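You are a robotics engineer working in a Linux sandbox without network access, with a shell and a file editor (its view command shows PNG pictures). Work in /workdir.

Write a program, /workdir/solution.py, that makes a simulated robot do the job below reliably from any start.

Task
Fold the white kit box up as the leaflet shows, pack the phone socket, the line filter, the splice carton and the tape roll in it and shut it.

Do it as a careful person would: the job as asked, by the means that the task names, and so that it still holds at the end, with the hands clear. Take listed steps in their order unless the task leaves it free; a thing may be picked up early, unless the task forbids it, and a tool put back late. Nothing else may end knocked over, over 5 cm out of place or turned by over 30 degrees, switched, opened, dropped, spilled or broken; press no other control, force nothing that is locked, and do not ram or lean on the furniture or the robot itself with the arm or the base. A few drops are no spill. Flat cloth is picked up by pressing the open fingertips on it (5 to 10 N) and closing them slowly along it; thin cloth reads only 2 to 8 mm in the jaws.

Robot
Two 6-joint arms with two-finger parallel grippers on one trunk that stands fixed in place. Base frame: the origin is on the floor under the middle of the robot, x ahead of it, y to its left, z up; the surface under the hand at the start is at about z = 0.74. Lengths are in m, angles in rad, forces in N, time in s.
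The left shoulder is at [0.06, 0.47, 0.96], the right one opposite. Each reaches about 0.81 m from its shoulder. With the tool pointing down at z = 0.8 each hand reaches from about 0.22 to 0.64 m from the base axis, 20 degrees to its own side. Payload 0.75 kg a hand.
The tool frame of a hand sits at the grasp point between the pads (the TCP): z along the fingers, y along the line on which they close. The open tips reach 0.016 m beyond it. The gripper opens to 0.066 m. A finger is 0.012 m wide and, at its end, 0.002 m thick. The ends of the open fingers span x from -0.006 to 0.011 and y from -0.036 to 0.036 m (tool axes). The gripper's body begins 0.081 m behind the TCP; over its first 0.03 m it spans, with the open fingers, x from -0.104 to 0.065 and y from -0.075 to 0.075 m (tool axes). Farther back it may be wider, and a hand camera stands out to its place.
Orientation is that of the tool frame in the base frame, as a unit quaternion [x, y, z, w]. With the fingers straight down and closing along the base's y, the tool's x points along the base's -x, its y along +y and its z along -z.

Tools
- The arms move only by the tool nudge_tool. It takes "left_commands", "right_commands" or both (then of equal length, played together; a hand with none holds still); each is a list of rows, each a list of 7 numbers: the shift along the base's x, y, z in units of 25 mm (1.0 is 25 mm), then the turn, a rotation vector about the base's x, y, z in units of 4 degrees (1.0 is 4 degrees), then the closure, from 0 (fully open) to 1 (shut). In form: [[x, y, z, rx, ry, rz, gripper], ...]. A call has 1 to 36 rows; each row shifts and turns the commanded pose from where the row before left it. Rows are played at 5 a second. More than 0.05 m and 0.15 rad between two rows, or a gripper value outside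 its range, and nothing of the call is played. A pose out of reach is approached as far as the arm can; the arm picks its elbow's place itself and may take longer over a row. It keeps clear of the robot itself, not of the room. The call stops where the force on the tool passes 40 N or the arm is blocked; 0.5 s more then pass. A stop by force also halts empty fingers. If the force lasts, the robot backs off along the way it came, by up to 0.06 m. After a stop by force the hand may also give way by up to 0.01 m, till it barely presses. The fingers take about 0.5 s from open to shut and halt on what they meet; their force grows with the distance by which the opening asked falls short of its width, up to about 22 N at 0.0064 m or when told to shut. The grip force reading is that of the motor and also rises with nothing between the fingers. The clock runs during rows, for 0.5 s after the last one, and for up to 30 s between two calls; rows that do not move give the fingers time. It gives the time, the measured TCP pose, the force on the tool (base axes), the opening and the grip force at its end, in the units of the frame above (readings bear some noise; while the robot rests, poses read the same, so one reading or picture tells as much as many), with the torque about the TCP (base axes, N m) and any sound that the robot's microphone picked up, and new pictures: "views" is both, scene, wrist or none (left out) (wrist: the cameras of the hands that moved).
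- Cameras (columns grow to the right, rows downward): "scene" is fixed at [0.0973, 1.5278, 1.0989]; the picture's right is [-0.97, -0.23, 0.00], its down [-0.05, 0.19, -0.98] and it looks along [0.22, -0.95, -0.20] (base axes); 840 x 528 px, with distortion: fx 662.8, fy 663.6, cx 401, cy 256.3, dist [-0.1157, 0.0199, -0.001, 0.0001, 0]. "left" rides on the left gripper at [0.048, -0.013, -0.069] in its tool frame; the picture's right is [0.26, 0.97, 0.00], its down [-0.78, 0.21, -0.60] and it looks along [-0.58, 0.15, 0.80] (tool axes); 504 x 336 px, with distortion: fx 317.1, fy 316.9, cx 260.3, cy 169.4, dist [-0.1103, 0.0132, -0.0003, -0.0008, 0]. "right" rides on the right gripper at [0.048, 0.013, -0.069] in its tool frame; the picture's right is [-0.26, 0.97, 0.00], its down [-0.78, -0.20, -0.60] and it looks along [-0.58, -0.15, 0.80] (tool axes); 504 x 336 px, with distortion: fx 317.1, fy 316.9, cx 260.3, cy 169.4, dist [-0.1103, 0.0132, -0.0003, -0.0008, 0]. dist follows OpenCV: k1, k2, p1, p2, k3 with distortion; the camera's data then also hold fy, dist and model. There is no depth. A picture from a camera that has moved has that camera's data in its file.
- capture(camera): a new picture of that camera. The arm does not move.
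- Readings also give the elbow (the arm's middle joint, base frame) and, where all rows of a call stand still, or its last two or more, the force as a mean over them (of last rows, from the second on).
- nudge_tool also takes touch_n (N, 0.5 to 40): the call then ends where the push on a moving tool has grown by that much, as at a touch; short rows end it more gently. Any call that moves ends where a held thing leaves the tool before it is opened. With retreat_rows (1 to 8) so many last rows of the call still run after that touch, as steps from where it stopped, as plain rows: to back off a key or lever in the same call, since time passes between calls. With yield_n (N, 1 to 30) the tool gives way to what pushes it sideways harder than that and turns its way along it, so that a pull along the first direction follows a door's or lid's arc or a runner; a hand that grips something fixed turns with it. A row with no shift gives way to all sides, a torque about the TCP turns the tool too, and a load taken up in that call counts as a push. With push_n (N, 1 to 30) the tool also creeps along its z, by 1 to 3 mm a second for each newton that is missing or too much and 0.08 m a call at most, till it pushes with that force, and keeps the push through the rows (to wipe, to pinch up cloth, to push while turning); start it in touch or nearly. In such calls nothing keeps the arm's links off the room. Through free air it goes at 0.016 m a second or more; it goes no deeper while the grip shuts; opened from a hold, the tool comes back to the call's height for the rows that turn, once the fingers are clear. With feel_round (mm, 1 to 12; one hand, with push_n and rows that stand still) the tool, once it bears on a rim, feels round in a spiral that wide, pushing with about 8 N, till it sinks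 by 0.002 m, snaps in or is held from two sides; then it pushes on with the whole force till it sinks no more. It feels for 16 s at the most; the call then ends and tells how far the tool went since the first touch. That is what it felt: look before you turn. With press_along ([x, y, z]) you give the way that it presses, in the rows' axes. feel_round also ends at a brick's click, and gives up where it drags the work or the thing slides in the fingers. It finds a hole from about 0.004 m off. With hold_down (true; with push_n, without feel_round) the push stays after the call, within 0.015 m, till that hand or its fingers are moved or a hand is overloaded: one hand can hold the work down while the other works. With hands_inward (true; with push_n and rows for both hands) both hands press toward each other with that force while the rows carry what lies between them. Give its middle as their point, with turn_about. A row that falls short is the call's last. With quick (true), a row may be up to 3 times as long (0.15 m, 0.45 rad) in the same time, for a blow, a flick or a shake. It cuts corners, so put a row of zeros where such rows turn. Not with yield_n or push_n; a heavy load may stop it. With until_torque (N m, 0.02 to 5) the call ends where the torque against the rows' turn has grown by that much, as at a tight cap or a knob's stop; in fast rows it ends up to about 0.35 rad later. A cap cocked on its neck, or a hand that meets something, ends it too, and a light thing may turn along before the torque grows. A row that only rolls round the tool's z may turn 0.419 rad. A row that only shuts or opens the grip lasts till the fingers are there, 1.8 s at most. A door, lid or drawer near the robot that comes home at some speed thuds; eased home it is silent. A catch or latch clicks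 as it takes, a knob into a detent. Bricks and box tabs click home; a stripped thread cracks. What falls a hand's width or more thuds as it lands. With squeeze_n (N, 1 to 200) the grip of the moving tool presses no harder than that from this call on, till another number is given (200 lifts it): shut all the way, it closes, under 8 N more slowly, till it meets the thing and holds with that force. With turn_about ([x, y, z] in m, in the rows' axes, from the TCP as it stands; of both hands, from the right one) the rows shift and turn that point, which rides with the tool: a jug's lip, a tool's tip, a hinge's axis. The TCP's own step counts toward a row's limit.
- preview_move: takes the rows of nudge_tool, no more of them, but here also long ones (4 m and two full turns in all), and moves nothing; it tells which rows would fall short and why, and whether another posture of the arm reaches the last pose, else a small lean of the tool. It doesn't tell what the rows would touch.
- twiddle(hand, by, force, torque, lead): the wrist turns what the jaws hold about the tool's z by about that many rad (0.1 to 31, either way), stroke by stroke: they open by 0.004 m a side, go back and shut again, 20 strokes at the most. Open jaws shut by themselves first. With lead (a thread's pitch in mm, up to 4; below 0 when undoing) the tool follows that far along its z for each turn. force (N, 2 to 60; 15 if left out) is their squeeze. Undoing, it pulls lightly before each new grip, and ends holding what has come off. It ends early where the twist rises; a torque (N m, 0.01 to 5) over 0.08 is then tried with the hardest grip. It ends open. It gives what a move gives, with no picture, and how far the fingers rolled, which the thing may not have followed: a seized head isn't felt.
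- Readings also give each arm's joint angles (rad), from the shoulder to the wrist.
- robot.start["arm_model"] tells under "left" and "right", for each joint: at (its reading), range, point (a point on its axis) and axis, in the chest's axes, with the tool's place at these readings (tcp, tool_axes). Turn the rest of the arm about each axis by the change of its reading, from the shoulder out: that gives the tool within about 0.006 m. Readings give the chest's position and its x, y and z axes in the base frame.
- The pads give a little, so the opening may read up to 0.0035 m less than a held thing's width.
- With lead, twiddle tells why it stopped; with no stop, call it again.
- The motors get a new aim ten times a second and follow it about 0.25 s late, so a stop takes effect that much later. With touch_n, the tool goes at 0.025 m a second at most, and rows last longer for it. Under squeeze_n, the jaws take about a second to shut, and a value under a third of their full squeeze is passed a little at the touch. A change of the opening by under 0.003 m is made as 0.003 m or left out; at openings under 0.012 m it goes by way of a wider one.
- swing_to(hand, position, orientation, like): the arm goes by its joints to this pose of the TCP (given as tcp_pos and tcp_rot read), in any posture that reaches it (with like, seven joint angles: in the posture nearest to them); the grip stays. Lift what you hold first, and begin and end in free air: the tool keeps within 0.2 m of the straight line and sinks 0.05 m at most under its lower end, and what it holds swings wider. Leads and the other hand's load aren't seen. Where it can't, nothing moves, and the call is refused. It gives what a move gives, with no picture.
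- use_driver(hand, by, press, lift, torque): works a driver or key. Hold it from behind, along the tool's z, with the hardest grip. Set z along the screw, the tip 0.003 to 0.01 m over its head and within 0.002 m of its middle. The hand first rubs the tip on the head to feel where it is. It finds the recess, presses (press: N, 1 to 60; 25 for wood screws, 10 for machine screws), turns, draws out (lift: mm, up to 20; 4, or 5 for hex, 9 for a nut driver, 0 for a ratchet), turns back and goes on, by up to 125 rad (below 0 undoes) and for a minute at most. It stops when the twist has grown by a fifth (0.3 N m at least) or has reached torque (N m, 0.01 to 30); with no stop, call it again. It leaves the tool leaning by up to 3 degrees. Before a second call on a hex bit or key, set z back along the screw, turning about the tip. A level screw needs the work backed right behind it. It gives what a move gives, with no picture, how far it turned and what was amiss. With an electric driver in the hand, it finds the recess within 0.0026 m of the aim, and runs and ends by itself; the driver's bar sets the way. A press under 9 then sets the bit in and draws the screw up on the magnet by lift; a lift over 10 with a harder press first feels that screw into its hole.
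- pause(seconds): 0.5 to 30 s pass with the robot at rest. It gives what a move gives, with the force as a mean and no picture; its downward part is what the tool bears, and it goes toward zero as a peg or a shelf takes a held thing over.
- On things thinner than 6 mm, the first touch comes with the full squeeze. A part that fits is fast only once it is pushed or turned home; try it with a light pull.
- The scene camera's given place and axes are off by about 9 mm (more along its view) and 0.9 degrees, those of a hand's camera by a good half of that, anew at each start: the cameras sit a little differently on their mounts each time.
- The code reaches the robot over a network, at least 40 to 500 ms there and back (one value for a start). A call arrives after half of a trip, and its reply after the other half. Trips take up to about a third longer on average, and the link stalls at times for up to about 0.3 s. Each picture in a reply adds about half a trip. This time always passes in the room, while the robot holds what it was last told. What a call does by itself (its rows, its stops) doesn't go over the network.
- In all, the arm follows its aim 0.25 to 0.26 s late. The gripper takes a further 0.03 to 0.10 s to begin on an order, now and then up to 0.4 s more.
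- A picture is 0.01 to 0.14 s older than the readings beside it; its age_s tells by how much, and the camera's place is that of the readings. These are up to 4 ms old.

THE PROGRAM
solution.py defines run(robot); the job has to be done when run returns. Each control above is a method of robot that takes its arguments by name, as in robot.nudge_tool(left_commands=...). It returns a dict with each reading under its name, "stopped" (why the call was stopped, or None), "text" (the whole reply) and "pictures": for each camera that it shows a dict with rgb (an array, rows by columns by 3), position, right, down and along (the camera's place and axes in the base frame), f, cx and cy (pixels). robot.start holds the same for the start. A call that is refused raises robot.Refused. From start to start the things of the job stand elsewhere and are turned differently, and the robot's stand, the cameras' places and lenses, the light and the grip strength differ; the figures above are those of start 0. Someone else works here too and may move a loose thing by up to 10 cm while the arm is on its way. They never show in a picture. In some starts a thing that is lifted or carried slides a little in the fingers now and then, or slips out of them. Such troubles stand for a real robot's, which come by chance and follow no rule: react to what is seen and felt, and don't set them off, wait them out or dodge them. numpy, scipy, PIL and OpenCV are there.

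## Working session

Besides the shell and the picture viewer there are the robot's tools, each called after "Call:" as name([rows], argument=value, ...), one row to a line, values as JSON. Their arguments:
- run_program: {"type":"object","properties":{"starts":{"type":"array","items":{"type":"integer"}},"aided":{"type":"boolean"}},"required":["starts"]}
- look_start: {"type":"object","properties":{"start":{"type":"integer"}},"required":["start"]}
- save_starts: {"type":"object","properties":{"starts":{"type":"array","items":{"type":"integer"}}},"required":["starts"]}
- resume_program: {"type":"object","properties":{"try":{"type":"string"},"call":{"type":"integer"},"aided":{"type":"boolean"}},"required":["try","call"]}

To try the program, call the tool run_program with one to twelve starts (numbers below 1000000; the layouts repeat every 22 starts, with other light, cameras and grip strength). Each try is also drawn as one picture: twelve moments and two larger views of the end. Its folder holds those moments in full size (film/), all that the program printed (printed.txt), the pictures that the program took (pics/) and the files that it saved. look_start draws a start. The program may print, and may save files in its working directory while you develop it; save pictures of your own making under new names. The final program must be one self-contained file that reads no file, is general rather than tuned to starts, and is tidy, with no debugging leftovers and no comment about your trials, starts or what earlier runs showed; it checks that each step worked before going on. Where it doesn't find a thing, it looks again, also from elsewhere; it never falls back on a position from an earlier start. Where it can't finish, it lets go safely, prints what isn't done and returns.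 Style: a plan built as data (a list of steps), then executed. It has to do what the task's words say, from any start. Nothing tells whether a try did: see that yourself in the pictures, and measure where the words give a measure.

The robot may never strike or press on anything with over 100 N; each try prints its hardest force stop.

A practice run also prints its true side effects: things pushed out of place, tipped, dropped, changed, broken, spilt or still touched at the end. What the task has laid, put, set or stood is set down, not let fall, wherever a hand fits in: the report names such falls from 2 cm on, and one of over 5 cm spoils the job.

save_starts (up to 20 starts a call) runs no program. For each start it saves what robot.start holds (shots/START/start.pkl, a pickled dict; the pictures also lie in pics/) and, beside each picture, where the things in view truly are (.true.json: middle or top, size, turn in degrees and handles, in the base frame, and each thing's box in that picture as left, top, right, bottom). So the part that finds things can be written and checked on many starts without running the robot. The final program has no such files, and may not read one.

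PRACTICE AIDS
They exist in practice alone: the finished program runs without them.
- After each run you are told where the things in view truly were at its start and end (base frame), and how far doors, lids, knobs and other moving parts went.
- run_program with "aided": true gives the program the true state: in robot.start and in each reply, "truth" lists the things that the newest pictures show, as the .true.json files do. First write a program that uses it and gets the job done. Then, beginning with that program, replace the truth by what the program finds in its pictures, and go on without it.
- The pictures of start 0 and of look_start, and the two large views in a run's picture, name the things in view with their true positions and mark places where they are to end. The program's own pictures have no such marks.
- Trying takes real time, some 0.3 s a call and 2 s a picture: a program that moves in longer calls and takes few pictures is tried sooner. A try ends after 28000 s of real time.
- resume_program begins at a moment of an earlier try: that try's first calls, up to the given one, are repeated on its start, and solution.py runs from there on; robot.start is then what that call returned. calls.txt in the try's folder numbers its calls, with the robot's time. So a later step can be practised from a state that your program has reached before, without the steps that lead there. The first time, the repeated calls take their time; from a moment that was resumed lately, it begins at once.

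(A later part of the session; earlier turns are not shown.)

```bash
cd /workdir && cat src/a_motion.py
```

```text
"""Fold the white kit box, pack the four things in it and shut it.

Lengths are in mm and forces in N. Fold angles are in degrees, joint angles in rad.
"""
import re
from collections import namedtuple
from contextlib import contextmanager, suppress
from functools import partial
from itertools import islice, product

import cv2
import numpy as np
from scipy.optimize import least_squares
from scipy.spatial.transform import Rotation


class Trouble(Exception):
    """A step cannot go on as planned."""


# ---------------------------------------------------------------- geometry

EX, EY, EZ = np.eye(3)
inv, norm = np.linalg.inv, np.linalg.norm


def sind(a):
    return np.sin(np.radians(a))


def cosd(a):
    return np.cos(np.radians(a))


def unit(v):
    return np.asarray(v, float) / norm(v)


def expr(v):
    return cv2.Rodrigues(np.array(v, float))[0]


def logr(R):
    return Rotation.from_matrix(R).as_rotvec()


def turn(axis, degrees):
    return expr(np.asarray(axis) * np.radians(degrees))


def pose(p=(0, 0, 0), R=np.eye(3)):
    T = np.eye(4)
    T[:3, :3], T[:3, 3] = R, p
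    return T


def twist(x):
    """The pose given by a shift and a rotation vector."""
    return pose(x[:3], expr(x[3:]))


def carry(T, points):
    return np.asarray(points, float) @ T[:3, :3].T + T[:3, 3]


def heading(T):
    return np.degrees(np.arctan2(T[1, 0], T[0, 0]))


def tool_axes(fingers, closing):
    z = unit(fingers)
    y = unit(closing - z * (closing @ z))
    return np.array([np.cross(y, z), y, z]).T


# ---------------------------------------------------------------- the arms

SIDE = {"left": 1, "right": -1}
UPPER_ARM, FOREARM, HAND = np.array([59.55, 0, 300]), 300, 200
SHOULDER = np.array([60, 470, 960])
LIMITS = np.array([[-3.05, 3.05], [-1.815, 1.22], [.3, 3.1], [-3.05, 3.05], [-1.83, 2.19], [-3.05, 3.05]])
SAG = np.array([0, 2.9, 2.9, 8, 8, 0]) * 1e-6                # rad per N mm of the links' weight
FRICTION = np.array([4, 4.5, 6, 3, 3, 5]) * 1e-3             # rad by which a moving joint trails
GEAR_FRICTION = np.array([0, 1.15, .9, 0, 0, 0]) * 1e-6      # and more of that per N mm of load
COMPLIANCE = np.array([10.5, 3.8, 4.4, 13, 27, 50]) * 1e-6      # rad per N mm of load
TIP = np.array([3.2, 0, 15.3])                        # between the fingertips, tool axes
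TIP_THICKNESS, TIP_WIDTH, OPEN = 2.16, 9.7, 66
RECESS = .1                                           # slope at which a finger's inner face recedes from its tip
FULL_SQUEEZE = 200
DOWN = np.diag([-1., 1, -1])

# A waypoint: tool pose, opening, force on the work, number of rows. None keeps what was.
Via = namedtuple("Via", "pose width force rows", defaults=(None,) * 4)


def placed(tips, R):
    """The tool pose with these axes that has the fingertips at this point."""
    return pose(np.asarray(tips, float) - R @ TIP, R)


def leaning(closing, roll=0, pitch=0):
    """Axes of a tool that points down and closes along this direction, rolled about x and then pitched about y."""
    closing = unit(closing)
    return tool_axes(closing * sind(roll) - EZ * cosd(roll), closing * cosd(roll) + EZ * sind(roll)) @ turn(EY, pitch)


def flipped(R):
    """The same grasp with the fingers changed over."""
    return R * [-1, -1, 1]


def clear_of_body(T):
    """Whether a hand at the height of the bench keeps off the robot's own body."""
    return carry(T, [TIP, -EZ * 130])[:, 0].min() - OPEN / 2 * abs(T[0, 1]) > 234


def about_y(a):
    c, s = np.cos(a), np.sin(a)
    return np.array([[c, 0, s], [0, 1, 0], [-s, 0, c]])


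def about_z(a):
    c, s = np.cos(a), np.sin(a)
    return np.array([[c, -s, 0], [s, c, 0], [0, 0, 1]])


class Arm:
    """One arm's kinematics, their calibration, and the offsets that make the soft joints track."""

    def __init__(self, name, reading):
        self.name, self.side = name, SIDE[name]
        self.shoulder = SHOULDER * [1, self.side, 1]
        self.offsets, self.base, self.tool = np.zeros(6), np.eye(4), np.eye(4)
        self.read(reading)
        self.resync()
        self.width = self.opening
        self.command = self.forward(self.q - self.sag(self.q))

    def links(self, q):
        s = self.side
        R0 = about_z(-s * q[0])
        R1 = R0 @ about_y(q[1])
        R2 = R1 @ about_y(q[2])
        R3 = R2 @ about_z(-s * q[3])
        R4 = R3 @ about_y(q[4])
        R5 = R4 @ about_z(-s * q[5])
        elbow = self.shoulder + R1 @ UPPER_ARM
        wrist = elbow + R2[:, 2] * FOREARM
        points = np.array([self.shoulder, self.shoulder, elbow, wrist, wrist, wrist])
        axes = np.array([-s * EZ, R0[:, 1], R1[:, 1], -s * R2[:, 2], R3[:, 1], -s * R4[:, 2]])
        return pose(wrist + R5[:, 2] * HAND, R5), points, axes

    def forward(self, q):
        return self.links(q)[0]

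    def inverse(self, T, near=None):
        s, upper = self.side, norm(UPPER_ARM)
        w = T[:3, 3] - T[:3, 2] * HAND - self.shoulder
        c = (w @ w - upper ** 2 - FOREARM ** 2) / (2 * upper * FOREARM)
        if abs(c) > 1:
            return None
        bend, crank = np.arccos(c), np.arctan2(UPPER_ARM[0], UPPER_ARM[2])
        q0 = -s * np.arctan2(w[1], w[0])
        q1 = np.arctan2(norm(w[:2]), w[2]) - np.arctan2(FOREARM * np.sin(bend), upper + FOREARM * c) - crank
        q2 = bend + crank
        M = (about_z(-s * q0) @ about_y(q1 + q2)).T @ T[:3, :3]
        a, b, g = np.arctan2(M[1, 2], M[0, 2]), np.arccos(np.clip(M[2, 2], -1, 1)), np.arctan2(M[2, 1], -M[2, 0])
        plain = np.array([q0, q1, q2, -s * a, b, -s * g])
        if near is None:
            return plain
        both = [plain, np.array([q0, q1, q2, -s * (a + np.pi), -b, -s * (g + np.pi)])]
        for q in both:
            q[[3, 5]] += 2 * np.pi * np.round((near - q)[[3, 5]] / (2 * np.pi))
        return min(both, key=lambda q: np.abs(q - near).sum())

    def weight(self, q):
        T, points, axes = self.links(q)
        masses = [(.9, points[1:3].mean(0), 2), (.7, points[2:4].mean(0), 3), (.9, points[3] + T[:3, :3] @ [10, 0, 90], 6)]
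        torque = np.zeros(6)
        for kg, at, joints in masses:
            torque[:joints] += (np.cross(axes, at - points) @ (-9.81 * kg * EZ))[:joints]
        return torque

    def sag(self, q):
        return SAG * self.weight(q)

    def miss(self):
        """How far the fingertips are from where they are meant to be."""
        return carry(self.true_pose(), TIP) - carry(self.true_pose(self.aim), TIP)

    def read(self, reading):
        value = lambda key: np.array(reading[f"{self.name}_{key}"], float)
        self.reported = pose(value("tcp_pos") * 1000, Rotation.from_quat(value("tcp_rot")).as_matrix())
        coarse = np.delete(value("joint angles"), 2)
        fine = self.inverse(self.reported, coarse)
        self.q = fine if fine is not None and np.abs(fine - coarse).max() < .01 else coarse
        self.opening, self.squeeze, self.felt = float(value("opening")) * 1000, float(value("gripper_force")), value("force")

    def resync(self):
        """After a stop the commanded pose is only roughly known."""
        self.command, self.aim, self.adrift = self.forward(self.q), self.q.copy(), True
        self.drift, self.bias, self.force = np.zeros(6), np.zeros(6), np.zeros(3)

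    def true_pose(self, q=None):
        return self.base @ self.forward((self.q if q is None else q) + self.offsets) @ self.tool

    def joints_for(self, T, near=None):
        q = self.inverse(inv(self.base) @ T @ inv(self.tool), None if near is None else near + self.offsets)
        return None if q is None else q - self.offsets

    def solve(self, T, near=None):
        q = self.joints_for(T, near)
        if q is None or (q < LIMITS[:, 0] + .03).any() or (q > LIMITS[:, 1] - .03).any():
            raise Trouble(f"the {self.name} hand does not reach {np.round(T[:3, 3])}")
        return q

    def room(self, poses):
        """The smallest margin to a joint's limit or a straight wrist along these poses."""
        q, margin = None, 9
        for T in poses:
            q = self.joints_for(T, q)
            if q is None:
                return -9
            margin = min(margin, (q - LIMITS[:, 0]).min(), (LIMITS[:, 1] - q).min(), abs(q[4]) - .1)
        return margin

    def easiest(self, ways, poses_of):
        """Of several ways to make a stroke, the one that leaves most room. Earlier ones are preferred."""
        def merit(numbered):
            poses = poses_of(numbered[1])
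            room = self.room(poses)
            spin = abs(self.joints_for(poses[0])[5]) if room > 0 else 0
            return min(room, .28) - .004 * numbered[0] - .01 * spin
        return max(enumerate(ways), key=merit)[1]

    def row(self, q, width, force, next_q):
        """One row of nudge_tool, led by the sag, the friction and the wanted force."""
        T, points, axes = self.links(q)
        torque = np.cross(axes, carry(T, TIP) - points) @ force
        step, pressing = q - self.aim, np.sign(torque) * (np.abs(torque) > 1000)
        self.drift = np.clip(self.drift + step / np.where(pressing, .003, .001), -1, 1)
        yielding = (step * pressing < -1e-4) & ((next_q - q) * pressing < 1e-4)
        self.drift = np.where((pressing != 0) & ~yielding, pressing, self.drift)
        before, weight = self.command, self.weight(q)
        friction = (FRICTION + GEAR_FRICTION * np.abs(weight - torque)) * self.drift
        self.command = self.forward(q - SAG * weight + friction + self.bias + COMPLIANCE * torque)
        self.aim, self.width, self.force = q, width, force
        shift = (self.command - before)[:3, 3] / 25
        spin = np.degrees(logr(self.command[:3, :3] @ before[:3, :3].T)) / 4
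        return [*map(float, shift), *map(float, spin), float(np.clip(1 - width / OPEN, 0, 1))]

    def path(self, vias, step=20, spin=.1):
        """Rows (joints, opening, force) that take the fingertips along straight lines."""
        q, width, force, rows = self.aim, self.width, self.force, []
        for via in vias:
            via = via if isinstance(via, Via) else Via(via)
            A = self.true_pose(q)
            B = A if via.pose is None else via.pose
            width1 = width if via.width is None else via.width
            force1 = force if via.force is None else np.asarray(via.force, float)
            a, b, v = carry(A, TIP), carry(B, TIP), logr(B[:3, :3] @ A[:3, :3].T)
            n = via.rows or int(max(1, np.ceil(norm(b - a) / step), np.ceil(norm(v) / spin)))
            t = 0
            while t < 1 - 1e-6:
                dt = min(1 / n, 1 - t)
                while True:
                    R = expr(v * (t + dt)) @ A[:3, :3]
                    q1 = self.solve(pose(a + (b - a) * (t + dt) - R @ TIP, R), q)
                    if np.abs(q1 - q).max() < .18 or dt < .02 / n:
                        break
                    dt *= .7
                t, q = t + dt, q1
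                rows.append((q, width + (width1 - width) * t, force + (force1 - force) * t))
            width, force = width1, force1
        return rows

    def joint_path(self, q, width, rise):
        """Rows that go to these joint angles through free air. rise tells how far a pose on the way has to be raised."""
        n = int(np.abs((q - self.aim) * [1, 1, 1, .7, .7, .6]).max() / .06) + 1
        straight = np.linspace(self.aim, q, n + 1)
        rises = [rise(self.true_pose(u)) for u in straight]
        ahead, qs = [self.lifted(u, max(rises[max(k - 1, 0):k + 2])) for k, u in enumerate(straight)] + [q], [self.aim]
        while ahead:
            A, B = self.forward(qs[-1]), self.forward(ahead[0])
            if norm(logr(A[:3, :3] @ B[:3, :3].T)) > .115 or norm((A - B)[:3, 3]) > 32:
                ahead.insert(0, (qs[-1] + ahead[0]) / 2)
            elif np.abs(ahead[0] - qs[-1]).max() > 1e-4:
                qs.append(ahead.pop(0))
            else:
                del ahead[0]
        return [(u, w, np.zeros(3)) for u, w in zip(qs[1:] or [q], np.linspace(self.width, width, max(len(qs), 2))[1:])]

    def lifted(self, q, height):
        """The joint angles that raise the tool by this height, or as much of it as the arm can."""
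        for part in np.arange(height, 1, -15):
            up = self.joints_for(pose(EZ * part) @ self.true_pose(q), q)
            if up is not None and np.abs(up - q).max() < .6 and (np.clip(up, *(LIMITS + [.03, -.03]).T) == up).all():
                return up
        return q


class Rig:
    """Plays paths on the robot and keeps the arms' readings."""

    def __init__(self, robot, obstacles):
        self.robot, self.reply, self.clicks, self.obstacles = robot, robot.start, 0, obstacles
        self.arms = {name: Arm(name, robot.start) for name in SIDE}
        self.left, self.right = self.arms["left"], self.arms["right"]

    def call(self, control, **arguments):
        try:
            self.note(getattr(self.robot, control)(**arguments))
        except self.robot.Refused as refusal:
            for arm in self.arms.values():
                arm.resync()
            raise Trouble(f"a move was refused: {refusal}") from refusal

    def note(self, reply):
        self.reply, self.clicks = reply, self.clicks + "".join(re.findall("heard:.*", reply["text"])).count("click")
        for arm in self.arms.values():
            arm.read(reply)

    def play(self, paths, may_stop=False, **options):
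        """Play rows for one arm or both. Returns whether they ran to their end."""
        n = max(map(len, paths.values())) + 2 * ("views" in options)
        paths = {arm: rows + rows[-1:] * (n + 1 - len(rows)) for arm, rows in paths.items()}
        i = 0
        while i < n:
            chunk = range(i, min(i + 36, n))
            rows = {f"{arm.name}_commands": [arm.row(*p[k], p[k + 1][0]) for k in chunk] for arm, p in paths.items()}
            extra = {key: value for key, value in options.items() if key != "views" or chunk.stop == n}
            if any(norm(r[:3]) > 1.95 or norm(r[3:6]) > 2.1 for hand in rows.values() for r in hand):
                extra["quick"] = True
            self.call("nudge_tool", **rows, **extra)
            i, text = chunk.stop, self.reply["text"]
            if self.reply["stopped"] or "out of reach" in text:
                for arm in self.arms.values():
                    if arm not in paths and arm.force.any():
                        paths[arm] = [(arm.aim, arm.width, arm.force)] * (n + 1)
                    arm.resync()
                slipped = re.search(r"stopped in row (\d+).*held thing left", text)
                if may_stop:
                    return False
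                if not slipped:
                    raise Trouble(f"a move was stopped: {self.reply['stopped'] or 'out of reach'}")
                i = chunk.start + int(slipped[1])
        return True

    def move(self, arm, *vias, step=20, spin=.1, **options):
        return self.play({arm: arm.path(vias, step, spin)}, **options)

    def travel(self, arm, T, width=None, **options):
        """Go to a pose by the joints, no lower than its two ends and over all that is in the way."""
        if arm.adrift:
            self.swing(arm, arm.true_pose(), arm.q)
        floor = min(carry(T, TIP)[2], carry(arm.true_pose(arm.aim), TIP)[2])
        arm.bias, clearance = np.zeros(6), self.obstacles()
        rise = lambda U: max(floor - carry(U, TIP)[2], 12 - clearance(U))
        return self.play({arm: arm.joint_path(arm.solve(T), arm.width if width is None else width, rise)}, **options)

    def swing(self, arm, T, near=None):
        """Go to a pose in the robot's own way; afterwards the commanded pose is known exactly."""
        q = arm.solve(T, near)
        C = arm.forward(q)
        self.call("swing_to", hand=arm.name, position=list(C[:3, 3] / 1000), like=list(np.insert(q, 2, 0)),
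                  orientation=list(Rotation.from_matrix(C[:3, :3]).as_quat()))
        arm.resync()
        arm.command, arm.adrift = C, False

    def settle(self, arm, within=1.0, tries=2):
        """Take out what is left of the fingertips' error at the end of a move."""
        for _ in range(tries):
            if norm(arm.miss()) < within:
                return
            error = arm.aim - arm.q
            large = np.abs(error) > .0012
            arm.bias += np.where(large & (np.sign(error) * arm.drift > .9), .9 * error, 0)
            arm.drift = np.where(large, np.sign(error), arm.drift)
            self.play({arm: [(arm.aim, arm.width, arm.force)] * 2})
```

```bash
cd /workdir && cat src/d_strokes.py
```

```text
# ---------------------------------------------------------------- creasing

# Where on its crease each panel is worked (box axes), and how far the panel reaches from there.
CREASES = {"left side": ((-91, 10), 51.9), "right side": ((91, 10), 51.9), "inner wall": ((0, -149), 53.1),
           "left lid wing": ((-87.5, 255), 45.1), "right lid wing": ((87.5, 255), 45.1), "lid flap": ((0, 328.7), 44.7)}
KEPT, ELASTIC = .587, 12.4    # a fold springs back to KEPT * (its largest angle - ELASTIC)
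# The places in front of the robot where the arms reach all that they have to.
CREASING_PLACE, FOLDING_PLACE = Box(392, 165, 0), Box(388, 135, 0)
CLOSELY, ROUGHLY = (8, 10, 3), (20, 22, 7)    # how near to such a place the box is brought: x, y, turn

# Ways to hold on to a panel's edge: squeeze, the anchor's press and inward draw, and whether to halt half way.
Manner = namedtuple("Manner", "squeeze press draw halts")
MANNERS = [Manner(6, 20, 2, True), Manner(5, 21, 0, False)]


def rest_after(angle):
    return max(0, KEPT * (angle - ELASTIC))


class Crease:
    """Strokes of one hand that fold a panel up from the bench.

    The inner fingertip, the anchor, holds the card down beside the crease. The outer finger takes
    the panel's edge, and the hand rolls about the anchor.
    """

    def __init__(self, job, arm, name, rest):
        self.rig, self.arm, self.rest = job.rig, arm, rest
        point, self.length = CREASES[name]
        self.inset = np.interp(rest, [30, 60], [24, 44])
        self.outward = job.box.frame[:3, :3] @ PANELS[name].outward

        def merit(way):
            self.sense, self.pitch, self.top, shift = way
            self.hinge = carry(job.box.frame, np.r_[point, 0] + EY * shift)
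            poses = [self.pose(0, 60, 75)] + [self.pose(roll, 50) for roll in np.linspace(0, self.top, 7)]
            room = self.room = arm.room(poses) if clear_of_body(pose(self.outward * (self.inset - 7)) @ self.pose(0, OPEN)) else -1
            spin = abs(arm.joints_for(poses[0])[5] - arm.q[5]) if room > 0 else 0
            return min(room, .28) + 4 * min(room, .08) - .003 * (abs(self.pitch) + spin) - .005 * (self.pitch > 0) - .0004 * shift + .024 * self.top
        tops, shifts = (36,) if name == "inner wall" else (45, 39), (0, 30, 60) if name == "left side" else (0,)
        merit(max(product((1, -1), (0, -12, 12, -20, 20, -28), tops, shifts), key=merit))
        self.press = np.interp(norm((self.hinge - arm.shoulder)[:2]), [250, 450], [11, 14])

    def anchor_point(self, width):
        return TIP - [TIP_WIDTH / 2 * np.sign(self.pitch), self.sense * (width / 2 + TIP_THICKNESS), 0]

    def pose(self, roll, width, up=0):
        c, s = cosd(roll), sind(roll)
        R = tool_axes(self.outward * s - EZ * c, self.sense * (self.outward * c + EZ * s)) @ turn(EY, self.pitch)
        anchor = self.hinge - self.outward * (self.inset + TIP_THICKNESS) + EZ * (up + .5)
        return pose(anchor - R @ self.anchor_point(width), R)

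    def measured_inset(self):
        return (self.hinge - carry(self.arm.true_pose(), self.anchor_point(self.arm.opening))) @ self.outward - TIP_THICKNESS

    def gap(self, inset, angle, roll):
        """The opening at which the outer finger holds the panel at this angle, by its edge or with the tip."""
        depth = self.length * sind(angle - roll) - inset * sind(roll)
        by_edge = inset * cosd(roll) + self.length * cosd(angle - roll) + CARD / 2 * sind(angle - roll) - RECESS * max(depth, 0)
        return max(by_edge, (inset * sind(angle) + CARD) / sind(angle - roll)) if angle - roll > 80 else by_edge

    def move(self, *vias, **options):
        return self.rig.move(self.arm, *vias, **options)

    def seat(self, inset, roll, width, press):
        self.inset = inset
        self.rig.travel(self.arm, self.pose(0, OPEN, 75), OPEN, squeeze_n=FULL_SQUEEZE)
        self.move(Via(self.pose(roll, width, 4), width), Via())
        self.rig.settle(self.arm, 1.2)
        self.move(Via(self.pose(roll, width), rows=1), Via(force=-EZ * press, rows=2))

    def lift(self, manner):
        """Take the panel by its edge and roll it up. Returns the angle at which it should rest."""
        rest, L = self.rest, self.length
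        flat, reach = rest < 4, L * cosd(rest)
        seated = min(OPEN - reach - 3.2, 22)
        width, plant = seated + reach + 3, np.interp(rest, [0, 4, 10], [-1.4, -1, .3])
        force = lambda roll: -EZ * np.interp(roll, [15, 40], [manner.press, self.press]) - self.outward * manner.draw
        self.seat(seated, plant, width, manner.press)
        self.move(Via(self.pose(plant, width - 3), width - 10, force(0), 2), Via(rows=4), squeeze_n=5)
        inset = np.clip(self.arm.opening - reach, 1, seated + 4)
        self.inset = np.clip(self.measured_inset(), seated - 3, seated + 1)
        angle_at = lambda roll: roll + np.degrees(np.arcsin(np.clip(sind(rest) + inset * sind(roll) / L, 0, 1)))
        rolls = np.r_[0, 1, 2.5, 4.5, 7, 10, 13, 16:self.top - 1:3.5, self.top] if flat else np.r_[2, 5:self.top - 1:4, self.top]
        slack = 0
        width_at = lambda roll: self.gap(inset, angle_at(roll), roll) + slack
        for stage in np.split(rolls, [np.searchsorted(rolls, 23.1)] if flat and manner.halts else []):
            done = self.move(*[Via(self.pose(roll, width_at(roll)), width_at(roll) - 8, force(roll), 1) for roll in stage],
                             squeeze_n=manner.squeeze + (stage[-1] < 25), may_stop=True)
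            slack += self.arm.opening - width_at(stage[-1])
            if not done or self.arm.squeeze < 1.5:
                break
        self.release()
        return rest_after(angle_at(self.top))

    def release(self):
        """Ease the anchor, let the panel spring back and rise clear of it."""
        T, width = self.arm.true_pose(), self.arm.opening
        aside = T[:3, 1] * self.sense * (OPEN - width) / 2
        self.move(Via(width=width + 1, rows=1), Via(force=-EZ * 6, rows=1))
        self.move(Via(pose(aside / 2) @ T, rows=1), Via(pose(aside) @ T, (width + OPEN) / 2, rows=1), Via(pose(aside + EZ * 3) @ T, OPEN, EZ * 0, 1),
                  pose(aside + EZ * 15 + self.outward * 8) @ T, self.pose(0, OPEN, 70), squeeze_n=FULL_SQUEEZE)

    def fold(self, goal):
        """Push a panel that stands well up past the upright, the further the further in the anchor fits. Returns as lift does."""
        rest = self.rest
        inset = min(OPEN - self.gap(0, rest, 0) - 7, self.length)
        goal = min(goal, np.interp(inset, [15, 30, 42], [128, 140, 175]))
        assist = np.degrees(np.arcsin(np.clip((sind(44) - sind(rest)) * self.length / inset, sind(2), sind(24))))
        freed = assist + np.degrees(np.arcsin(min(1, sind(rest) + inset * sind(assist) / self.length)))
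        roll_at = lambda angle: np.clip(angle - 78, np.interp(angle, [rest, freed, freed + 30], [2, assist, 2]), self.top)
        width_at = lambda angle: self.gap(inset, angle, roll_at(angle))
        angles = [rest]
        for angle in np.arange(rest, goal, .25):
            if width_at(angles[-1]) - width_at(angle) > 2.9 or abs(roll_at(angle) - roll_at(angles[-1])) > 3.9:
                angles.append(angle)
        force = lambda angle: -EZ * np.interp(roll_at(angle), [20, 45], [20, 17]) - self.outward * 2
        at = lambda angle: self.pose(roll_at(angle), width_at(angle))
        self.seat(inset, 2, width_at(rest) + 7, 20)
        rising = [Via(at(a), width_at(a), force(a), 1) for a in angles + [goal]]
        upright = np.searchsorted(angles, 85)
        done = self.move(Via(at(rest), width_at(rest), force(rest), 3), *rising[1:upright], squeeze_n=8, may_stop=True)
        stuck = not done or self.arm.opening > self.arm.width + 16
        if stuck or not self.move(*rising[upright:], Via(), squeeze_n=FULL_SQUEEZE, may_stop=True):
            self.release()
            return rest
        back = [goal] + [a for a in angles[::-2] if a > 80]
        self.move(*[Via(at(a), width_at(late), -EZ * 10, 1) for late, a in zip(back, back[1:])], Via(rows=1))
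        width = min(self.gap(inset, rest_after(goal), 2) + 14, OPEN)
        self.move(Via(self.pose(2, width), width - 4, -EZ * 6, 3), Via(self.pose(2, width, 4), width, EZ * 0, 1), self.pose(0, width, 70))
        return rest_after(goal)


def pitched(arm, lean):
    """Box axes of a tool that closes across the box and leans toward its arm's own side, its camera below."""
    return leaning(arm.side * EX, 0, -lean)


def corner(point, R, side):
    """The pose that puts the fingertips' lower (1) or upper (-1) corners at this point."""
    return placed(np.asarray(point, float) - R[:, 0] * side * TIP_WIDTH / 2, R)


@contextmanager
def holding(job, arm, point, lean, force, width=40):
    """Hold the box down with both fingertips while the other hand works; then take both hands off."""
    rig, T = job.rig, job.box.frame @ corner(point, pitched(arm, lean), 1)
    up = pose(EZ * (100 - point[2]))
    job.park(job.other(arm))
    rig.travel(arm, up @ T, width, squeeze_n=FULL_SQUEEZE)
    job.touch()
    rig.move(arm, pose(EZ * 4) @ T, Via())
    rig.settle(arm)
    rig.move(arm, Via(T, rows=1), Via(force=-EZ * force, rows=3))
    yield job.other(arm)
    job.park(job.other(arm))
    rig.move(arm, Via(force=EZ * 0, rows=2), up @ arm.true_pose(arm.aim))


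def drag_nearer(job):
    """Press the fingertips on the blank's floor and draw it a little toward the creasing place."""
    arm, point = job.left, [-40, 70, .5]
    goal = job.box.toward(CREASING_PLACE, 1)
    way = carry(goal.frame, point) - carry(job.box.frame, point)
    shift = way * min(1, 60 / (norm(way) + 1))
    lean = arm.easiest((10, 25, 35, 0), lambda lean: [job.box.frame @ corner(point, pitched(arm, lean), 1)])
    with holding(job, arm, point, lean, 11):
        job.rig.move(arm, Via(force=shift / 15 - EZ * 11, rows=1), pose(shift) @ arm.true_pose(arm.aim), Via(rows=2), step=12)
        job.box = job.box.but(*shift[:2] * .85)


def slide_box(job, goal):
    """Pinch the standing left side and slide the box to its goal."""
    rig, arm, box, grip = job.rig, job.left, job.box, [-92, 0, 18]
    frames = [box.toward(goal, share).frame for share in np.linspace(0, 1, 7)]
    hands = [f(leaning(EX, 0, pitch)) for pitch in (0, 12, -12, 24, -24, 36, -36) for f in (np.array, flipped)]
    hold = placed(grip, arm.easiest(hands, lambda R: [frame @ placed(grip, R) for frame in frames[::3]]))
    rig.travel(arm, pose(EZ * 70) @ box.frame @ hold, 60, squeeze_n=FULL_SQUEEZE)
    job.touch()
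    rig.move(arm, box.frame @ hold, Via())
    rig.move(arm, Via(width=0, rows=4), Via(rows=2))
    job.box = box.toward(goal, 1)
    rig.move(arm, *[pose(EZ * 2) @ frame @ hold for frame in frames], goal.frame @ hold, Via(), step=12, spin=.05)
    rig.settle(arm)
    rig.move(arm, Via(width=56, rows=4), pose(EZ * 70) @ goal.frame @ hold)


def bring_to(job, place, within=CLOSELY):
    job.look()
    if (np.abs([job.box.x - place.x, job.box.y - place.y, job.box.yaw - place.yaw]) < within).all():
        return True
    slide_box(job, place)


def crease(job, name, enough, over, place=CREASING_PLACE):
    """Work a panel with the left hand till it rests at this angle, at this place or wherever the blank lies. A fold goes no further than over."""
    panels = ["wall top"] if name == "inner wall" else [name]
    rest = job.angle(*panels)
    if rest >= enough:
        return True
    if not place or bring_to(job, place, ROUGHLY):
        stroke = Crease(job, job.left, name, max(rest, 0))
        if stroke.room < (0 if place else max(.2 - .02 * job.attempt, 0)):
            return slide_box(job, place) if place else drag_nearer(job)
        job.touch(*panels)
        if rest >= 37 and name.endswith("side"):
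            job.touch(*family(name)[1:], between=(-40, 8))
        job.assume({panels[0]: stroke.lift(MANNERS[job.attempt % 2]) if rest < 37 else stroke.fold(over)})
```

```bash
cd /workdir && cat src/e_fold.py
```

```text
# ---------------------------------------------------------------- folding

def in_reach(job):
    """Whether the box lies where both hands reach it; if not, it is slid back there."""
    return bring_to(job, FOLDING_PLACE, ROUGHLY)


def holding_floor(job, x=0):
    return holding(job, job.left, [x, 55, .5], 35, 16)


def holding_front_wall(job):
    return holding(job, job.right, [0, -90.5, 52], 45, 17, 56)


def fold_ear(job, arm, side, end):
    """One finger sweeps the ear round. A back ear is then pressed against its side wall, so that it stays in."""
    rig, frame, ear = job.rig, job.box.frame, f"{side} {end} ear"
    s, e, height = -SIDE[side], (1 if end == "back" else -1), 30
    slant = height / np.tan(np.radians(job.box.angles[f"{side} side"]))

    def at(R, inward, beyond, width, up=0):
        tips = [s * (91 + slant - inward + width / 2), e * (92.1 + beyond), height + up]
        return Via(frame @ placed(tips, R), width)
    splay = 30 * np.tan(np.radians(max(0, -job.box.angles[ear])))
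    sweep = [(-24 - splay, 26, 8), (8, 32, 40), (26, 22, 52), (36, 2, 52), (36, -16, 52), (30, -28, 46)]
    ways = [(22, 8), (32, 8), (40, 8), (42, 12), (48, 16)]
    hand = lambda lean, roll: leaning(arm.side * EX, roll * s * arm.side, -lean)
    lean, roll = arm.easiest(ways, lambda way: [at(hand(*way), *point).pose for point in sweep])
    R, gap = hand(lean, roll), 7 + .35 * roll
    rig.travel(arm, at(R, *sweep[0], 60).pose, 8, squeeze_n=FULL_SQUEEZE)
    job.touch(ear, between=(-40, 104))
    rig.move(arm, at(R, *sweep[0]), Via())
    rig.move(arm, *[at(R, *point) for point in sweep[1:]], step=9)
    if end == "back":
        rig.move(arm, at(R, slant + gap - 2, -28, gap)._replace(rows=6), Via(rows=2), at(R, *sweep[-1])._replace(rows=4))
    rig.move(arm, at(R, 36, -10, 52), at(R, 36, 22, 52), at(R, 36, 22, 52, 60), step=14)
    job.assume({ear: 90, f"{side} side": 91} if end == "back" else {ear: 70})


def front_ear_in(job, side):
    """The left hand holds the floor so near the side wall that one finger keeps the wall from tipping inward."""
    if job.angle(f"{side} front ear") > 55:
        return True
    if not in_reach(job):
        return False
    wall_top = 91 + 52 * cosd(min(job.angle(f"{side} side") + 1, 86))
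    with holding_floor(job, (46 - wall_top) * SIDE[side]) as arm:
        fold_ear(job, arm, side, "front")


def back_ears_in(job):
    sides = [side for side in ("right", "left") if job.angle(f"{side} back ear") < 80]
    if not sides:
        return True
    if not in_reach(job):
        return False
    with holding_front_wall(job) as arm:
        for side in sides:
            fold_ear(job, arm, side, "back")


def across_front(job, arm, x, path):
    """Waypoints in front of the box from (roll, opening, y, z of the outer fingertip), with the hand turned as suits the arm."""
    def vias(way):
        result = []
        for roll, width, y, z in path:
            R = leaning(EY, roll, way[0] * np.interp(roll, [10, 42], [1, 0]))
            tips = np.array([x, y, z]) + R[:, 1] * width / 2
            result.append(Via(job.box.frame @ placed(tips, flipped(R) if way[1] else R), width))
        return result
    ways = [(pitch, flip) for pitch in (0, -12, -20, -28) for flip in (False, True)]
    return vias(arm.easiest(ways, lambda way: [via.pose for via in vias(way)]))


def scoop(job, arm, path):
    """Slide a finger under the inner wall's raised edge, then follow this path there and back."""
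    rig = job.rig
    above, before, *stroke = across_front(job, arm, 0, [(36, 34, -213, 70), (36, 34, -213, 4.4), (36, 34, -213, 2.4),
                                                        (36, 34, -192, 2.4), (36, 34, -183, 11), *path, (36, 60, -215, 50)])
    rig.travel(arm, above.pose, above.width, squeeze_n=FULL_SQUEEZE)
    job.touch("front wall", "wall top", between=(-4, 86))
    rig.move(arm, before, Via())
    rig.settle(arm)
    rig.move(arm, *stroke[:3], step=6)
    rig.move(arm, *stroke[3:-3], Via(), step=9)
    rig.move(arm, *stroke[-3:])


def front_wall_up(job):
    if job.angle("front wall") > 14:
        return True
    if in_reach(job) and crease(job, "inner wall", 5, 0, FOLDING_PLACE):
        with holding_floor(job) as arm:
            scoop(job, arm, [(36, 50, -165, 24), (36, 62, -145, 48), (36, 66, -123, 62), (36, 66, -145, 50), (36, 66, -185, 46)])
            job.assume({"front wall": 26})


def inner_wall_creased(job):
    """With the front wall pinned down, the inner wall is bent over. Pushed near its foot, it bends at the first of its two creases."""
    if job.angle("wall top") > 45:
        return True
    if not in_reach(job):
        return False
    with holding(job, job.left, [0, -113, .5], 50, 18, 8) as arm:
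        scoop(job, arm, [(44, 44, -170, 8), (46, 46, -158, 10), (46, 46, -152, 17), (46, 44, -145, 24), (47, 40, -136, 28),
                         (48, 36, -127, 26), (44, 50, -160, 34), (40, 60, -200, 42)])
        job.assume({"front wall": 9, "wall top": 60})


def roll_inner_wall(job, arm):
    """The outer finger raises the front wall and backs it; the inner one rocks the inner wall over the ears and down.

    The ears stand proud till the sides are upright, so in every other rock the inner finger bears on the wall's top.
    """
    move = partial(job.rig.move, arm, step=7, spin=.07)
    stages = dict(
        above=[(45, 66, -205, 45)],
        under=[(45, 66, -175, 12), (45, 66, -158, 3.5), (45, 66, -138, 3.5), (45, 66, -132, 12),
               (46, 66, -128, 27), (52, 66, -119, 36), (58, 66, -106, 39)],
        upright=[(60, 66, -92, 41)],
        narrow=[(60, 46, -92, 41)],
        level=[(40, 45, -93, 41), (26, 41, -94, 40), (12, 35, -95.5, 40)],
        bear=[(58, 30, -94, 41), (54, 19, -95, 40), (48, 17, -95, 39), (30, 24, -95.5, 39), (12, 35, -95.5, 40)],
        ease=[(30, 42, -96, 40), (58, 48, -96, 40), (58, 66, -97, 40), (58, 66, -105, 39)],
        down=[(10, 33, -96, 33), (8, 26, -96, 24), (4, 23, -96, 13), (0, 22, -97, 7)])
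    vias = iter(across_front(job, arm, -10, sum(stages.values(), [])))
    stages = {name: [next(vias) for _ in path] for name, path in stages.items()}
    stages["bear"] = [via._replace(force=-EZ * force, rows=5) for via, force in zip(stages["bear"], (0, 0, 11, 3, 0))]
    stages["bear"].insert(3, Via(rows=2))
    job.rig.travel(arm, stages["above"][0].pose, OPEN, squeeze_n=FULL_SQUEEZE)
    job.assume({"front wall": 50, "wall top": 75})
    for name in ("left side", "right side", "left front ear", "right front ear"):
        job.touch(name, between=(68, 92))
        job.assume({name: 80})
    for rock in range(6):
        for name in ("ease" if rock else "under", "upright", "narrow", "bear" if rock % 2 else "level"):
            move(*stages[name], Via())
        if rock and arm.miss()[2] < 7.5:
            break
    move(*stages["down"][:2], Via())
    if arm.miss()[2] > 22:
        raise Trouble("the inner wall sits on the ears")
    move(*stages["down"][2:], Via())


def click_tabs(job, arm, low):
    """Pinch the double wall shut at its foot, ease the grip so that the tabs drop into their slots, and press them home from above."""
    rig, inward = job.rig, job.box.frame[:3, 1]
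    for squeeze in (6, 9, 12):
        rig.move(arm, Via(low, 0, rows=5), Via(rows=3), squeeze_n=FULL_SQUEEZE)
        wall = carry(arm.true_pose(), TIP) - carry(low, TIP)
        rig.move(arm, Via(width=5.4, rows=2), Via(force=-EZ * 10, rows=2), Via(rows=4))
        rig.move(arm, Via(width=11, force=EZ * 0, rows=4), Via(rows=1))
        rig.move(arm, Via(width=0, rows=3), Via(rows=4), Via(force=-EZ * 12, rows=2), Via(rows=3), squeeze_n=squeeze)
        shut = arm.opening < 7.2
        rig.move(arm, Via(width=12, rows=4), Via(force=EZ * 0, rows=1))
        if shut:
            break
    above = pose(inward * (wall @ inward) + EZ * 62) @ low
    rig.move(arm, Via(width=24, rows=2), above, squeeze_n=FULL_SQUEEZE)
    for offset in (3.2, 4.7, 1.7):
        if rig.clicks < 2:
            T = pose(inward * offset - EZ * 15) @ above
            rig.move(arm, Via(width=2, rows=3), pose(EZ * 7) @ T, Via())
            rig.settle(arm, .8)
            rig.move(arm, Via(T, rows=1), Via(force=-EZ * 21, rows=5), Via(rows=3), may_stop=True)
            rig.move(arm, Via(force=EZ * 0, rows=2), above)


def inner_wall_rolled(job):
    if job.rig.clicks >= 2:
        job.unsure = {}
        job.assume({**ROLLED, "left side": 89.5, "right side": 89.5})
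        return True
    if in_reach(job):
        with holding_floor(job) as arm:
            job.touch("front wall", "wall top", between=(-4, 180))
            if job.box.angles["front wall"] < 80:
                roll_inner_wall(job, arm)
            else:
                above, astride = across_front(job, arm, -10, [(0, 34, -109, 80), (0, 34, -107, 7)])
                job.rig.travel(arm, above.pose, above.width, squeeze_n=FULL_SQUEEZE)
                job.rig.move(arm, astride, Via())
            click_tabs(job, arm, placed(carry(job.box.frame, [-10, -92.5, 7]), arm.true_pose(arm.aim)[:3, :3]))


def lid_rise(box):
    """The angle at which the lid's far end stands over the back wall's foot."""
    return box.angles["back wall"] + .78 * box.angles["lid"]


def touch_lid(job):
    job.touch("back wall", between=(-2, 70))
    job.touch("lid", between=(-20, 30))


def back_wall_up(job):
    """Pinch a wing and take the lid up till the back wall stands. Let go, the wall stays a little raised."""
    if job.angle("back wall") > 12 and lid_rise(job.box) > 8:
        return True
    if not in_reach(job):
        return False
    rig, box = job.rig, job.box
    with holding_front_wall(job) as arm:
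        def at(wall, lid, up=0):
            T = box.but(angles={"back wall": wall, "lid": lid}).placements()["lid"]
            lean = np.interp(wall + lid, [0, 14, 92], [28, 20, -48])
            return placed(carry(T, [-87.5, 212, 26 + up]), box.frame[:3, :3] @ pitched(arm, lean))
        resting = box.angles["back wall"], box.angles["lid"]
        rig.travel(arm, at(*resting, 70), 40, squeeze_n=FULL_SQUEEZE)
        touch_lid(job)
        rig.move(arm, at(*resting), Via(), Via(width=12, rows=3))
        rig.move(arm, Via(width=0, rows=3), Via(rows=5), squeeze_n=4)
        rising = [at(wall, np.interp(wall, [0, 20, 90], [0, 6, 10])) for wall in range(14, 85, 10)]
        rig.move(arm, *rising, Via(), step=14)
        rig.move(arm, *rising[:0:-1], at(24, 0), Via(), step=14)
        rig.move(arm, Via(width=40, rows=3), at(24, 0, 65), squeeze_n=FULL_SQUEEZE)
        job.assume({"back wall": 19})


def lid_still_up(job):
    touch_lid(job)
    return back_wall_up(job)


def on_outside(box, panel, along, lid, flap=0):
    """A point on the lid's or the flap's outer face (box axes) when the back wall stands, and the face's inward normal."""
    T = inv(box.frame) @ box.but(angles={"back wall": 90, "lid": lid, "lid flap": flap}).placements()[panel]
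    return carry(T, [0, PANELS[panel].hinge + along, -CARD]), T[:3, 2]


def lid_shut(job):
    """The left hand raises the lid, lowers it with one finger and backs the box with the other. The right tucks the flap in."""
    if job.angle("back wall", "lid") > 150 and job.box.points()[:, 2].max() < CARD_TOP + 59:
        return True
    if not (back_wall_up(job) and in_reach(job)):
        return False
    rig, box, arm, helper = job.rig, job.box, job.left, job.right
    rest, R = min(lid_rise(box), 70), pitched(helper, 45)
    arc = lambda radius, angle: ([0, 94.6 + radius * cosd(angle), max(radius * sind(angle), 6)], 48, 4)
    on_lid = lambda along, lid, roll, width: (on_outside(box, "lid", along, lid)[0], roll, width)
    backing = lambda dy, dz=0: box.frame @ corner([0, -96.1 + dy, 38 + dz], R, -1)

    def hooked(lid):
        point = on_outside(box, "lid", 62, lid)[0]
        return point, np.degrees(np.arctan2(point[2] - 43, 96.2 - point[1])), np.hypot(point[2] - 43, 96.2 - point[1]) - 1

    def behind(way, point, roll, width):
        hand = leaning(-EY, roll, way[0])
        tips = np.array(point) - hand[:, 1] * (width / 2 + 1) + EZ * abs(sind(way[0])) * TIP_WIDTH / 2
        return Via(box.frame @ placed(tips, flipped(hand) if way[1] else hand), min(width, OPEN))

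    def on_flap(along, lid, flap):
        point, normal = on_outside(box, "lid flap", along, lid, flap)
        return box.frame @ corner(point, R, np.clip(10 * R[:, 0] @ normal, -1, 1))
    raising = [arc(300, rest + 12), arc(275, rest - 8), arc(215, rest - 7),
               *[arc(np.interp(a, [20, 84], [208, 188]), a) for a in np.linspace(rest, 85, 8)],
               ([0, 104, 88], 48, 10), ([0, 96, 60], 48, 20)]
    lowering = [on_lid(8, 4, 48, 24), on_lid(24, 17, 48, 40), on_lid(28, 32, 46, 54), on_lid(34, 46, 44, 64),
                on_lid(48, 54, 42, 66), hooked(61), hooked(70)]
    ways = [(pitch, flip) for pitch in (0, 12, -12, 20, -20) for flip in (False, True)]
    way = arm.easiest(ways, lambda way: [behind(way, *point).pose for point in raising + lowering + [hooked(92)]])
    rig.travel(arm, behind(way, *raising[0]).pose, 4, squeeze_n=FULL_SQUEEZE)
    rig.travel(helper, backing(-25, 60), 56, squeeze_n=FULL_SQUEEZE)
    job.touch("back wall", "lid")
    rig.move(helper, backing(-15), backing(0), Via())
    rig.move(arm, *[behind(way, *point) for point in raising[1:-2]])
    rig.move(arm, *[behind(way, *point) for point in raising[-2:]], step=14)
    rig.move(arm, *[behind(way, *point) for point in lowering], Via(), step=7)
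    rig.settle(arm)
    inward = box.frame[:3, 1] * 2
    rig.move(helper, backing(-38, 10), backing(-40, 70), on_flap(31, 70, 42), on_flap(31, 70, 55))
    pushing = [Via(on_flap(30, 70, angle), force=inward, rows=2) for angle in (70, 85, 100, 115)]
    rig.play({helper: helper.path(pushing + [Via(rows=2)]), arm: arm.path([Via(force=-inward, rows=4)])})
    rig.play({arm: arm.path([behind(way, *hooked(81))._replace(rows=6), Via(rows=2)]),
              helper: helper.path([Via(on_flap(24, 78, 110), rows=6)])})
    T = helper.true_pose(helper.aim)
    rig.play({helper: helper.path([Via(pose([0, -15, 6]) @ T, force=EZ * 0, rows=2), pose([0, -80, 60]) @ T]),
              arm: arm.path([Via(force=EZ * 0, rows=2)])})
    rig.move(arm, behind(way, *hooked(91))._replace(rows=5), Via(force=-EZ * 4, rows=2), Via(rows=3))
    T = arm.true_pose(arm.aim)
    rig.move(arm, Via(pose([0, 6, 5]) @ T, force=EZ * 0, rows=2), pose([0, 12, 120]) @ T)
    job.assume({"back wall": 89, "lid": 92, "lid flap": 88})
```

```bash
cd /workdir && cat src/f_pack.py
```

```text
# ---------------------------------------------------------------- moving the things

# Where each thing goes in the box, and where the right hand puts things down for the left (box axes).
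SLOTS = {"phone socket": (26, -48), "line filter": (-45, -31), "splice carton": (42, 27), "tape roll": (-36, 31)}
HANDOVER = (-45, -160)

# A way to move a thing: the tool's pose where it takes it, the thing as it lies in the jaws, their span, and its goal.
Transfer = namedtuple("Transfer", "pose item span goal")


def within_reach(arm, T):
    """Whether the arm gets there and a little higher."""
    return clear_of_body(T) and arm.room([T, pose(EZ * 45) @ T]) > .045


def grasps(arm, item, heights, tilt):
    """The ways in which the hand can take a thing, the plainest first: the tool's pose, the thing in the jaws, their span."""
    quarters = {0: 0, 90: 0 if item.length == item.width else 150} if item.length < OPEN - 4 else {0: 0}
    leeway = 10 if item.width > 50 else 24
    turns = [(q + skew, cost + 2 * abs(skew), item.length if q else item.width) for q, cost in quarters.items()
             for skew in ([0] if cost else np.linspace(-leeway, leeway, 7))]
    turns = [(a, 0, item.width) for a in range(0, 180, 15)] if item.round else turns
    ways = product(turns, (0, 8, -8, 16, -16)[:3 if tilt < 30 else 5], [pitch for pitch in (0, -12, 12, -24, 24, -34, -45) if abs(pitch) <= tilt], (0, 180))
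    for (angle, _, span), roll, pitch, flip in sorted(ways, key=lambda way: way[0][1] + 4 * abs(way[1]) + abs(way[2])):
        held = Item(item.name, item.x, item.y, item.yaw + (angle if item.round else (angle + 45) % 90 - 45))
        R = leaning(turn(EZ, item.yaw + angle + flip) @ EY, roll, pitch)
        T = placed([item.x, item.y, BENCH + 5.5 + OPEN / 2 * abs(sind(roll)) + TIP_WIDTH / 2 * abs(sind(pitch))], R)
        if within_reach(arm, T) and headroom(heights, carry(T, hand_points(min(span + 22, OPEN)))) > 2:
            yield T, held, span


def carrying(move, heights):
    """The tool's poses along the way of a transfer, each as low as what lies beneath allows."""
    A, B = move.item, move.goal
    hold, spin = inv(A.frame) @ move.pose, (B.yaw - A.yaw + 180) % 360 - 180
    shares = np.linspace(0, 1, 2 + int(max(np.hypot(B.x - A.x, B.y - A.y) / 18, abs(spin) / 6)))
    items = [Item(A.name, A.x + (B.x - A.x) * t, A.y + (B.y - A.y) * t, A.yaw + spin * t) for t in shares]
    wide, hand = cv2.dilate(heights, square(13)), hand_points(move.span)
    lifts = [14 - min(headroom(wide, item.points() - EZ * item.height), headroom(wide, carry(item.frame @ hold, hand))) for item in items]
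    return [pose(EZ * max(lifts[max(k - 1, 0):k + 2])) @ item.frame @ hold for k, item in enumerate(items)]


def plan_transfer(job, arm, item, places, tilt):
    """The plainest way to take a thing to one of these places (x, y, turns), the earlier the better; or None.

    After repeated trouble the plainest grasps come last.
    """
    heights, best = job.heights(without=item.name), (np.inf, None)
    ways, passed = list(islice(grasps(arm, item, heights, tilt), 24)), 2 * max(job.troubles - 1, 0)
    for rank, (T, held, span) in enumerate(ways[passed:] + ways[:passed]):
        hold, hand = inv(held.frame) @ T, hand_points(span + 8)
        for order, (x, y, turns) in enumerate(places):
            if 3 * rank + order >= best[0]:
                break
            for yaw in sorted(turns, key=lambda yaw: -cosd(yaw - held.yaw)):
                move = Transfer(T, held, span, Item(item.name, x, y, yaw))
                U = move.goal.frame @ hold
                if (within_reach(arm, U) and headroom(heights, carry(U, hand)) > 1 and heights[cells(move.goal.points())].max() < 4
                        and arm.room([T, *carrying(move, heights), U]) > .045):
                    best = (3 * rank + order, move)
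                    break
    return best[1]


def places_in_box(job, arm, item):
    """Free places on the box's floor round the thing's own slot; the more attempts have failed, the more."""
    offsets = sorted(product(range(-120, 121, 3), repeat=2), key=norm)
    slots = [slot for slot in np.add(SLOTS[item.name], offsets) if (np.abs(slot) + [item.length / 2, item.width / 2] < INSIDE).all()]
    room = cv2.dilate(job.heights(without=item.name), square(3))
    spots = (Item(item.name, *carry(job.box.frame, [*slot, 0])[:2], job.box.yaw) for slot in slots)
    turns = job.box.yaw + np.arange(0, 360, 15 if item.round else 90 if item.length == item.width else 180)
    free = ((spot.x, spot.y, turns) for spot in spots if room[cells(spot.points())].max() < 4)
    return list(islice(free, 21 * 3 ** (job.attempt // 3)))


def grid_distance(point):
    return norm(GRID[..., :2] - point[:2], axis=2)


def places_on_bench(allowed, near, job, arm, item):
    """Bare places with room for a hand around them, the nearest first.

    The floor looks much like the bench, so none lies close to the robot or beyond the last thing that was seen on the bench.
    """
    free = (distance_from(~job.bare) > 42) & (distance_from(job.heights(without=item.name) > 0) > 60) & allowed
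    free &= (GRID[..., 0] > 335) & (GRID[..., 1] > job.bench_end - 5) & (grid_distance(arm.shoulder) < 660)
    near = item.frame[:2, 3] if near is None else near
    spots = sorted(GRID[::4, ::4][free[::4, ::4]], key=lambda spot: norm(spot[:2] - near) + 4 * max(spot[0] - 470, 0))
    return [(x, y, np.arange(0, 360, 30)) for x, y, _ in spots[:40] + spots[40::8]]


def overlook(job, arm, T):
    """A picture of the thing from just over its grasp or, if the arm cannot lean to get there, from further off."""
    heights, axis = cv2.dilate(job.heights(), square(13)), unit(np.cross(EZ, arm.shoulder - T[:3, 3]))
    for lean in (0, 8, -8, 16, -16, 24):
        U = placed(carry(T, TIP), turn(axis, lean) @ T[:3, :3]) @ pose([20, 0, -90])
        U = pose(EZ * max(0, 30 - headroom(heights, carry(U, hand_points(OPEN))))) @ U
        if arm.room([U]) > .04:
            return job.picture_from(arm, U)
    return job.view(arm, carry(T, TIP), 10, 270, lambda U: 3 * U[2, 2])


def neighbours(job, item):
    """The other things on the bench that lie near this one, the nearest first."""
    distances = {name: np.hypot(other.x - item.x, other.y - item.y) for name, other in job.items.items()}
    return sorted((name for name in distances if 0 < distances[name] < 130 and not job.packed(name)), key=distances.get)


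def transfer(job, arm, name, places_for, tilt=45):
    """Look at a thing from just over it, pick it up and set it down elsewhere. Returns False if the hand has no way to."""
    rig, item = job.rig, job.items[name]
    move = plan_transfer(job, arm, item, places_for(job, arm, item), tilt)
    if not move:
        return False
    picture = overlook(job, arm, move.pose)
    for other in neighbours(job, item):
        job.note_item(picture, other)
    if not job.note_item(picture, name):
        job.lose(name, item.frame[:3, 3])
        raise Trouble(f"the {name} is not where it was")
    item = job.items[name]
    move = plan_transfer(job, arm, item, places_for(job, arm, item), tilt)
    if not move:
        return False
    holds = lambda: -6 < arm.opening - move.span < 6
    rig.travel(arm, pose(EZ * 45) @ move.pose, min(move.span + 22, OPEN))
    rig.move(arm, pose(EZ * 28) @ move.pose, Via())
    rig.settle(arm, 1.5)
    job.lose(name, item.frame[:3, 3])
    rig.move(arm, move.pose, Via(), step=10)
    if arm.miss()[2] > 7:
        raise Trouble(f"a finger has landed on the {name}")
    rig.move(arm, Via(width=0, rows=4), Via(rows=2))
    if not holds():
        raise Trouble(f"the {name} is not held as planned")
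    down = pose(EZ * job.heights()[cells(move.goal.points())].max()) @ move.goal.frame @ inv(move.item.frame) @ move.pose
    arm.bias = np.zeros(6)
    if not rig.move(arm, *carrying(move, job.heights()), Via(), step=18, may_stop=True) or not holds():
        job.lose(name, carry(arm.true_pose(), TIP))
        set_down(job, arm, move)
        raise Trouble(f"the {name} has slipped")
    job.lose(name, move.goal.frame[:3, 3])
    rig.settle(arm, 2)
    if rig.move(arm, down, Via(), step=10, may_stop=True) and holds():
        job.items[name] = move.goal
    rig.move(arm, Via(width=min(move.span + 8, OPEN), rows=3), Via(rows=1), *carrying(move, job.heights())[-1:], step=14)
    return True


def set_down(job, arm, move):
    """Lower what may still be in the jaws onto what lies beneath, and let it go."""
    T = arm.true_pose()
    if arm.opening > 10:
        foot = carry(T @ inv(move.pose), move.item.points() - EZ * move.item.height)
        job.rig.move(arm, Via(pose(-EZ * max(0, headroom(job.heights(), foot) - 2)) @ T, 0), step=10, may_stop=True)
        job.rig.move(arm, Via(width=min(arm.opening + 10, OPEN), rows=3))


def work_area(job):
    """The distance from where the blank and the fingers that fold it are going to be."""
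    flat = [Box(box.x, box.y, box.yaw) for box in (CREASING_PLACE, FOLDING_PLACE)]
    way = [Box(job.box.x, job.box.y, job.box.yaw).toward(CREASING_PLACE, share) for share in (.4, .6, .8)]
    lanes = np.array([np.r_[point, 0] + PANELS[name].outward * (length + d) + np.cross(PANELS[name].outward, EZ) * side
                      for name, (point, length) in CREASES.items() for d in range(0, 45, 3) for side in range(-18, 19, 3)])
    return distance_from(heights_of(np.concatenate([box.points() for box in flat + way] + [carry(box.frame, lanes) for box in flat])) > 0)


def look_round(job):
    """Look at what is still unknown of the work area, till no part of it could hide a thing."""
    for _ in range(6):
        depth = distance_from(broad(job.bare | (job.heights() > 0), 13) | job.searched | (work_area(job) > 45))
        if depth.max() > 15 and len(job.items) < len(SIZES):
            point = GRID[np.unravel_index(depth.argmax(), depth.shape)]
            job.searched |= grid_distance(point) < 25
            with suppress(Trouble):
                job.survey(*point[:2])


def make_room(job):
    """Put aside the things that lie where the box is to be folded, as far as the calibrated hands can."""
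    job.look()
    look_round(job)
    for name in list(job.lost):
        job.find(name)
    distance = work_area(job)
    in_the_way = [name for name, item in job.items.items() if distance[cells(item.points())].min() < 8]
    aside = partial(places_on_bench, distance > 55, None)
    for further in (LOOKOUTS[-1:], LOOKOUTS[-3:-1]) if in_the_way else ():
        for point in further:
            if not job.searched[cells(point)]:
                job.survey(*point)
        if any(transfer(job, arm, name, aside) for name in in_the_way for arm in job.calibrated()[::-1]):
            return False
    return True


def all_found(job):
    """Look for all things anew, as the blank may have taken some along."""
    for name, item in list(job.items.items()):
        job.lose(name, item.frame[:3, 3])
    return all(job.find(name) for name in SIZES)


def pack(job, name):
    """The left hand packs. What it cannot take as it lies is first put where it can, or is freed of its neighbours."""
    job.look()
    item = job.find(name)
    if job.packed(name):
        return True
    if not transfer(job, job.left, name, places_in_box, 24):
        handy = (grid_distance(job.left.shoulder) < 625) & (grid_distance(item.frame[:, 3]) > 25)
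        handover = partial(places_on_bench, handy, carry(job.box.frame, [*HANDOVER, 0])[:2])
        for other, arm in product([name] + neighbours(job, item), (job.right, job.left)):
            if other in job.items and transfer(job, arm, other, handover):
                return False
        job.lose(name, item.frame[:3, 3])
```

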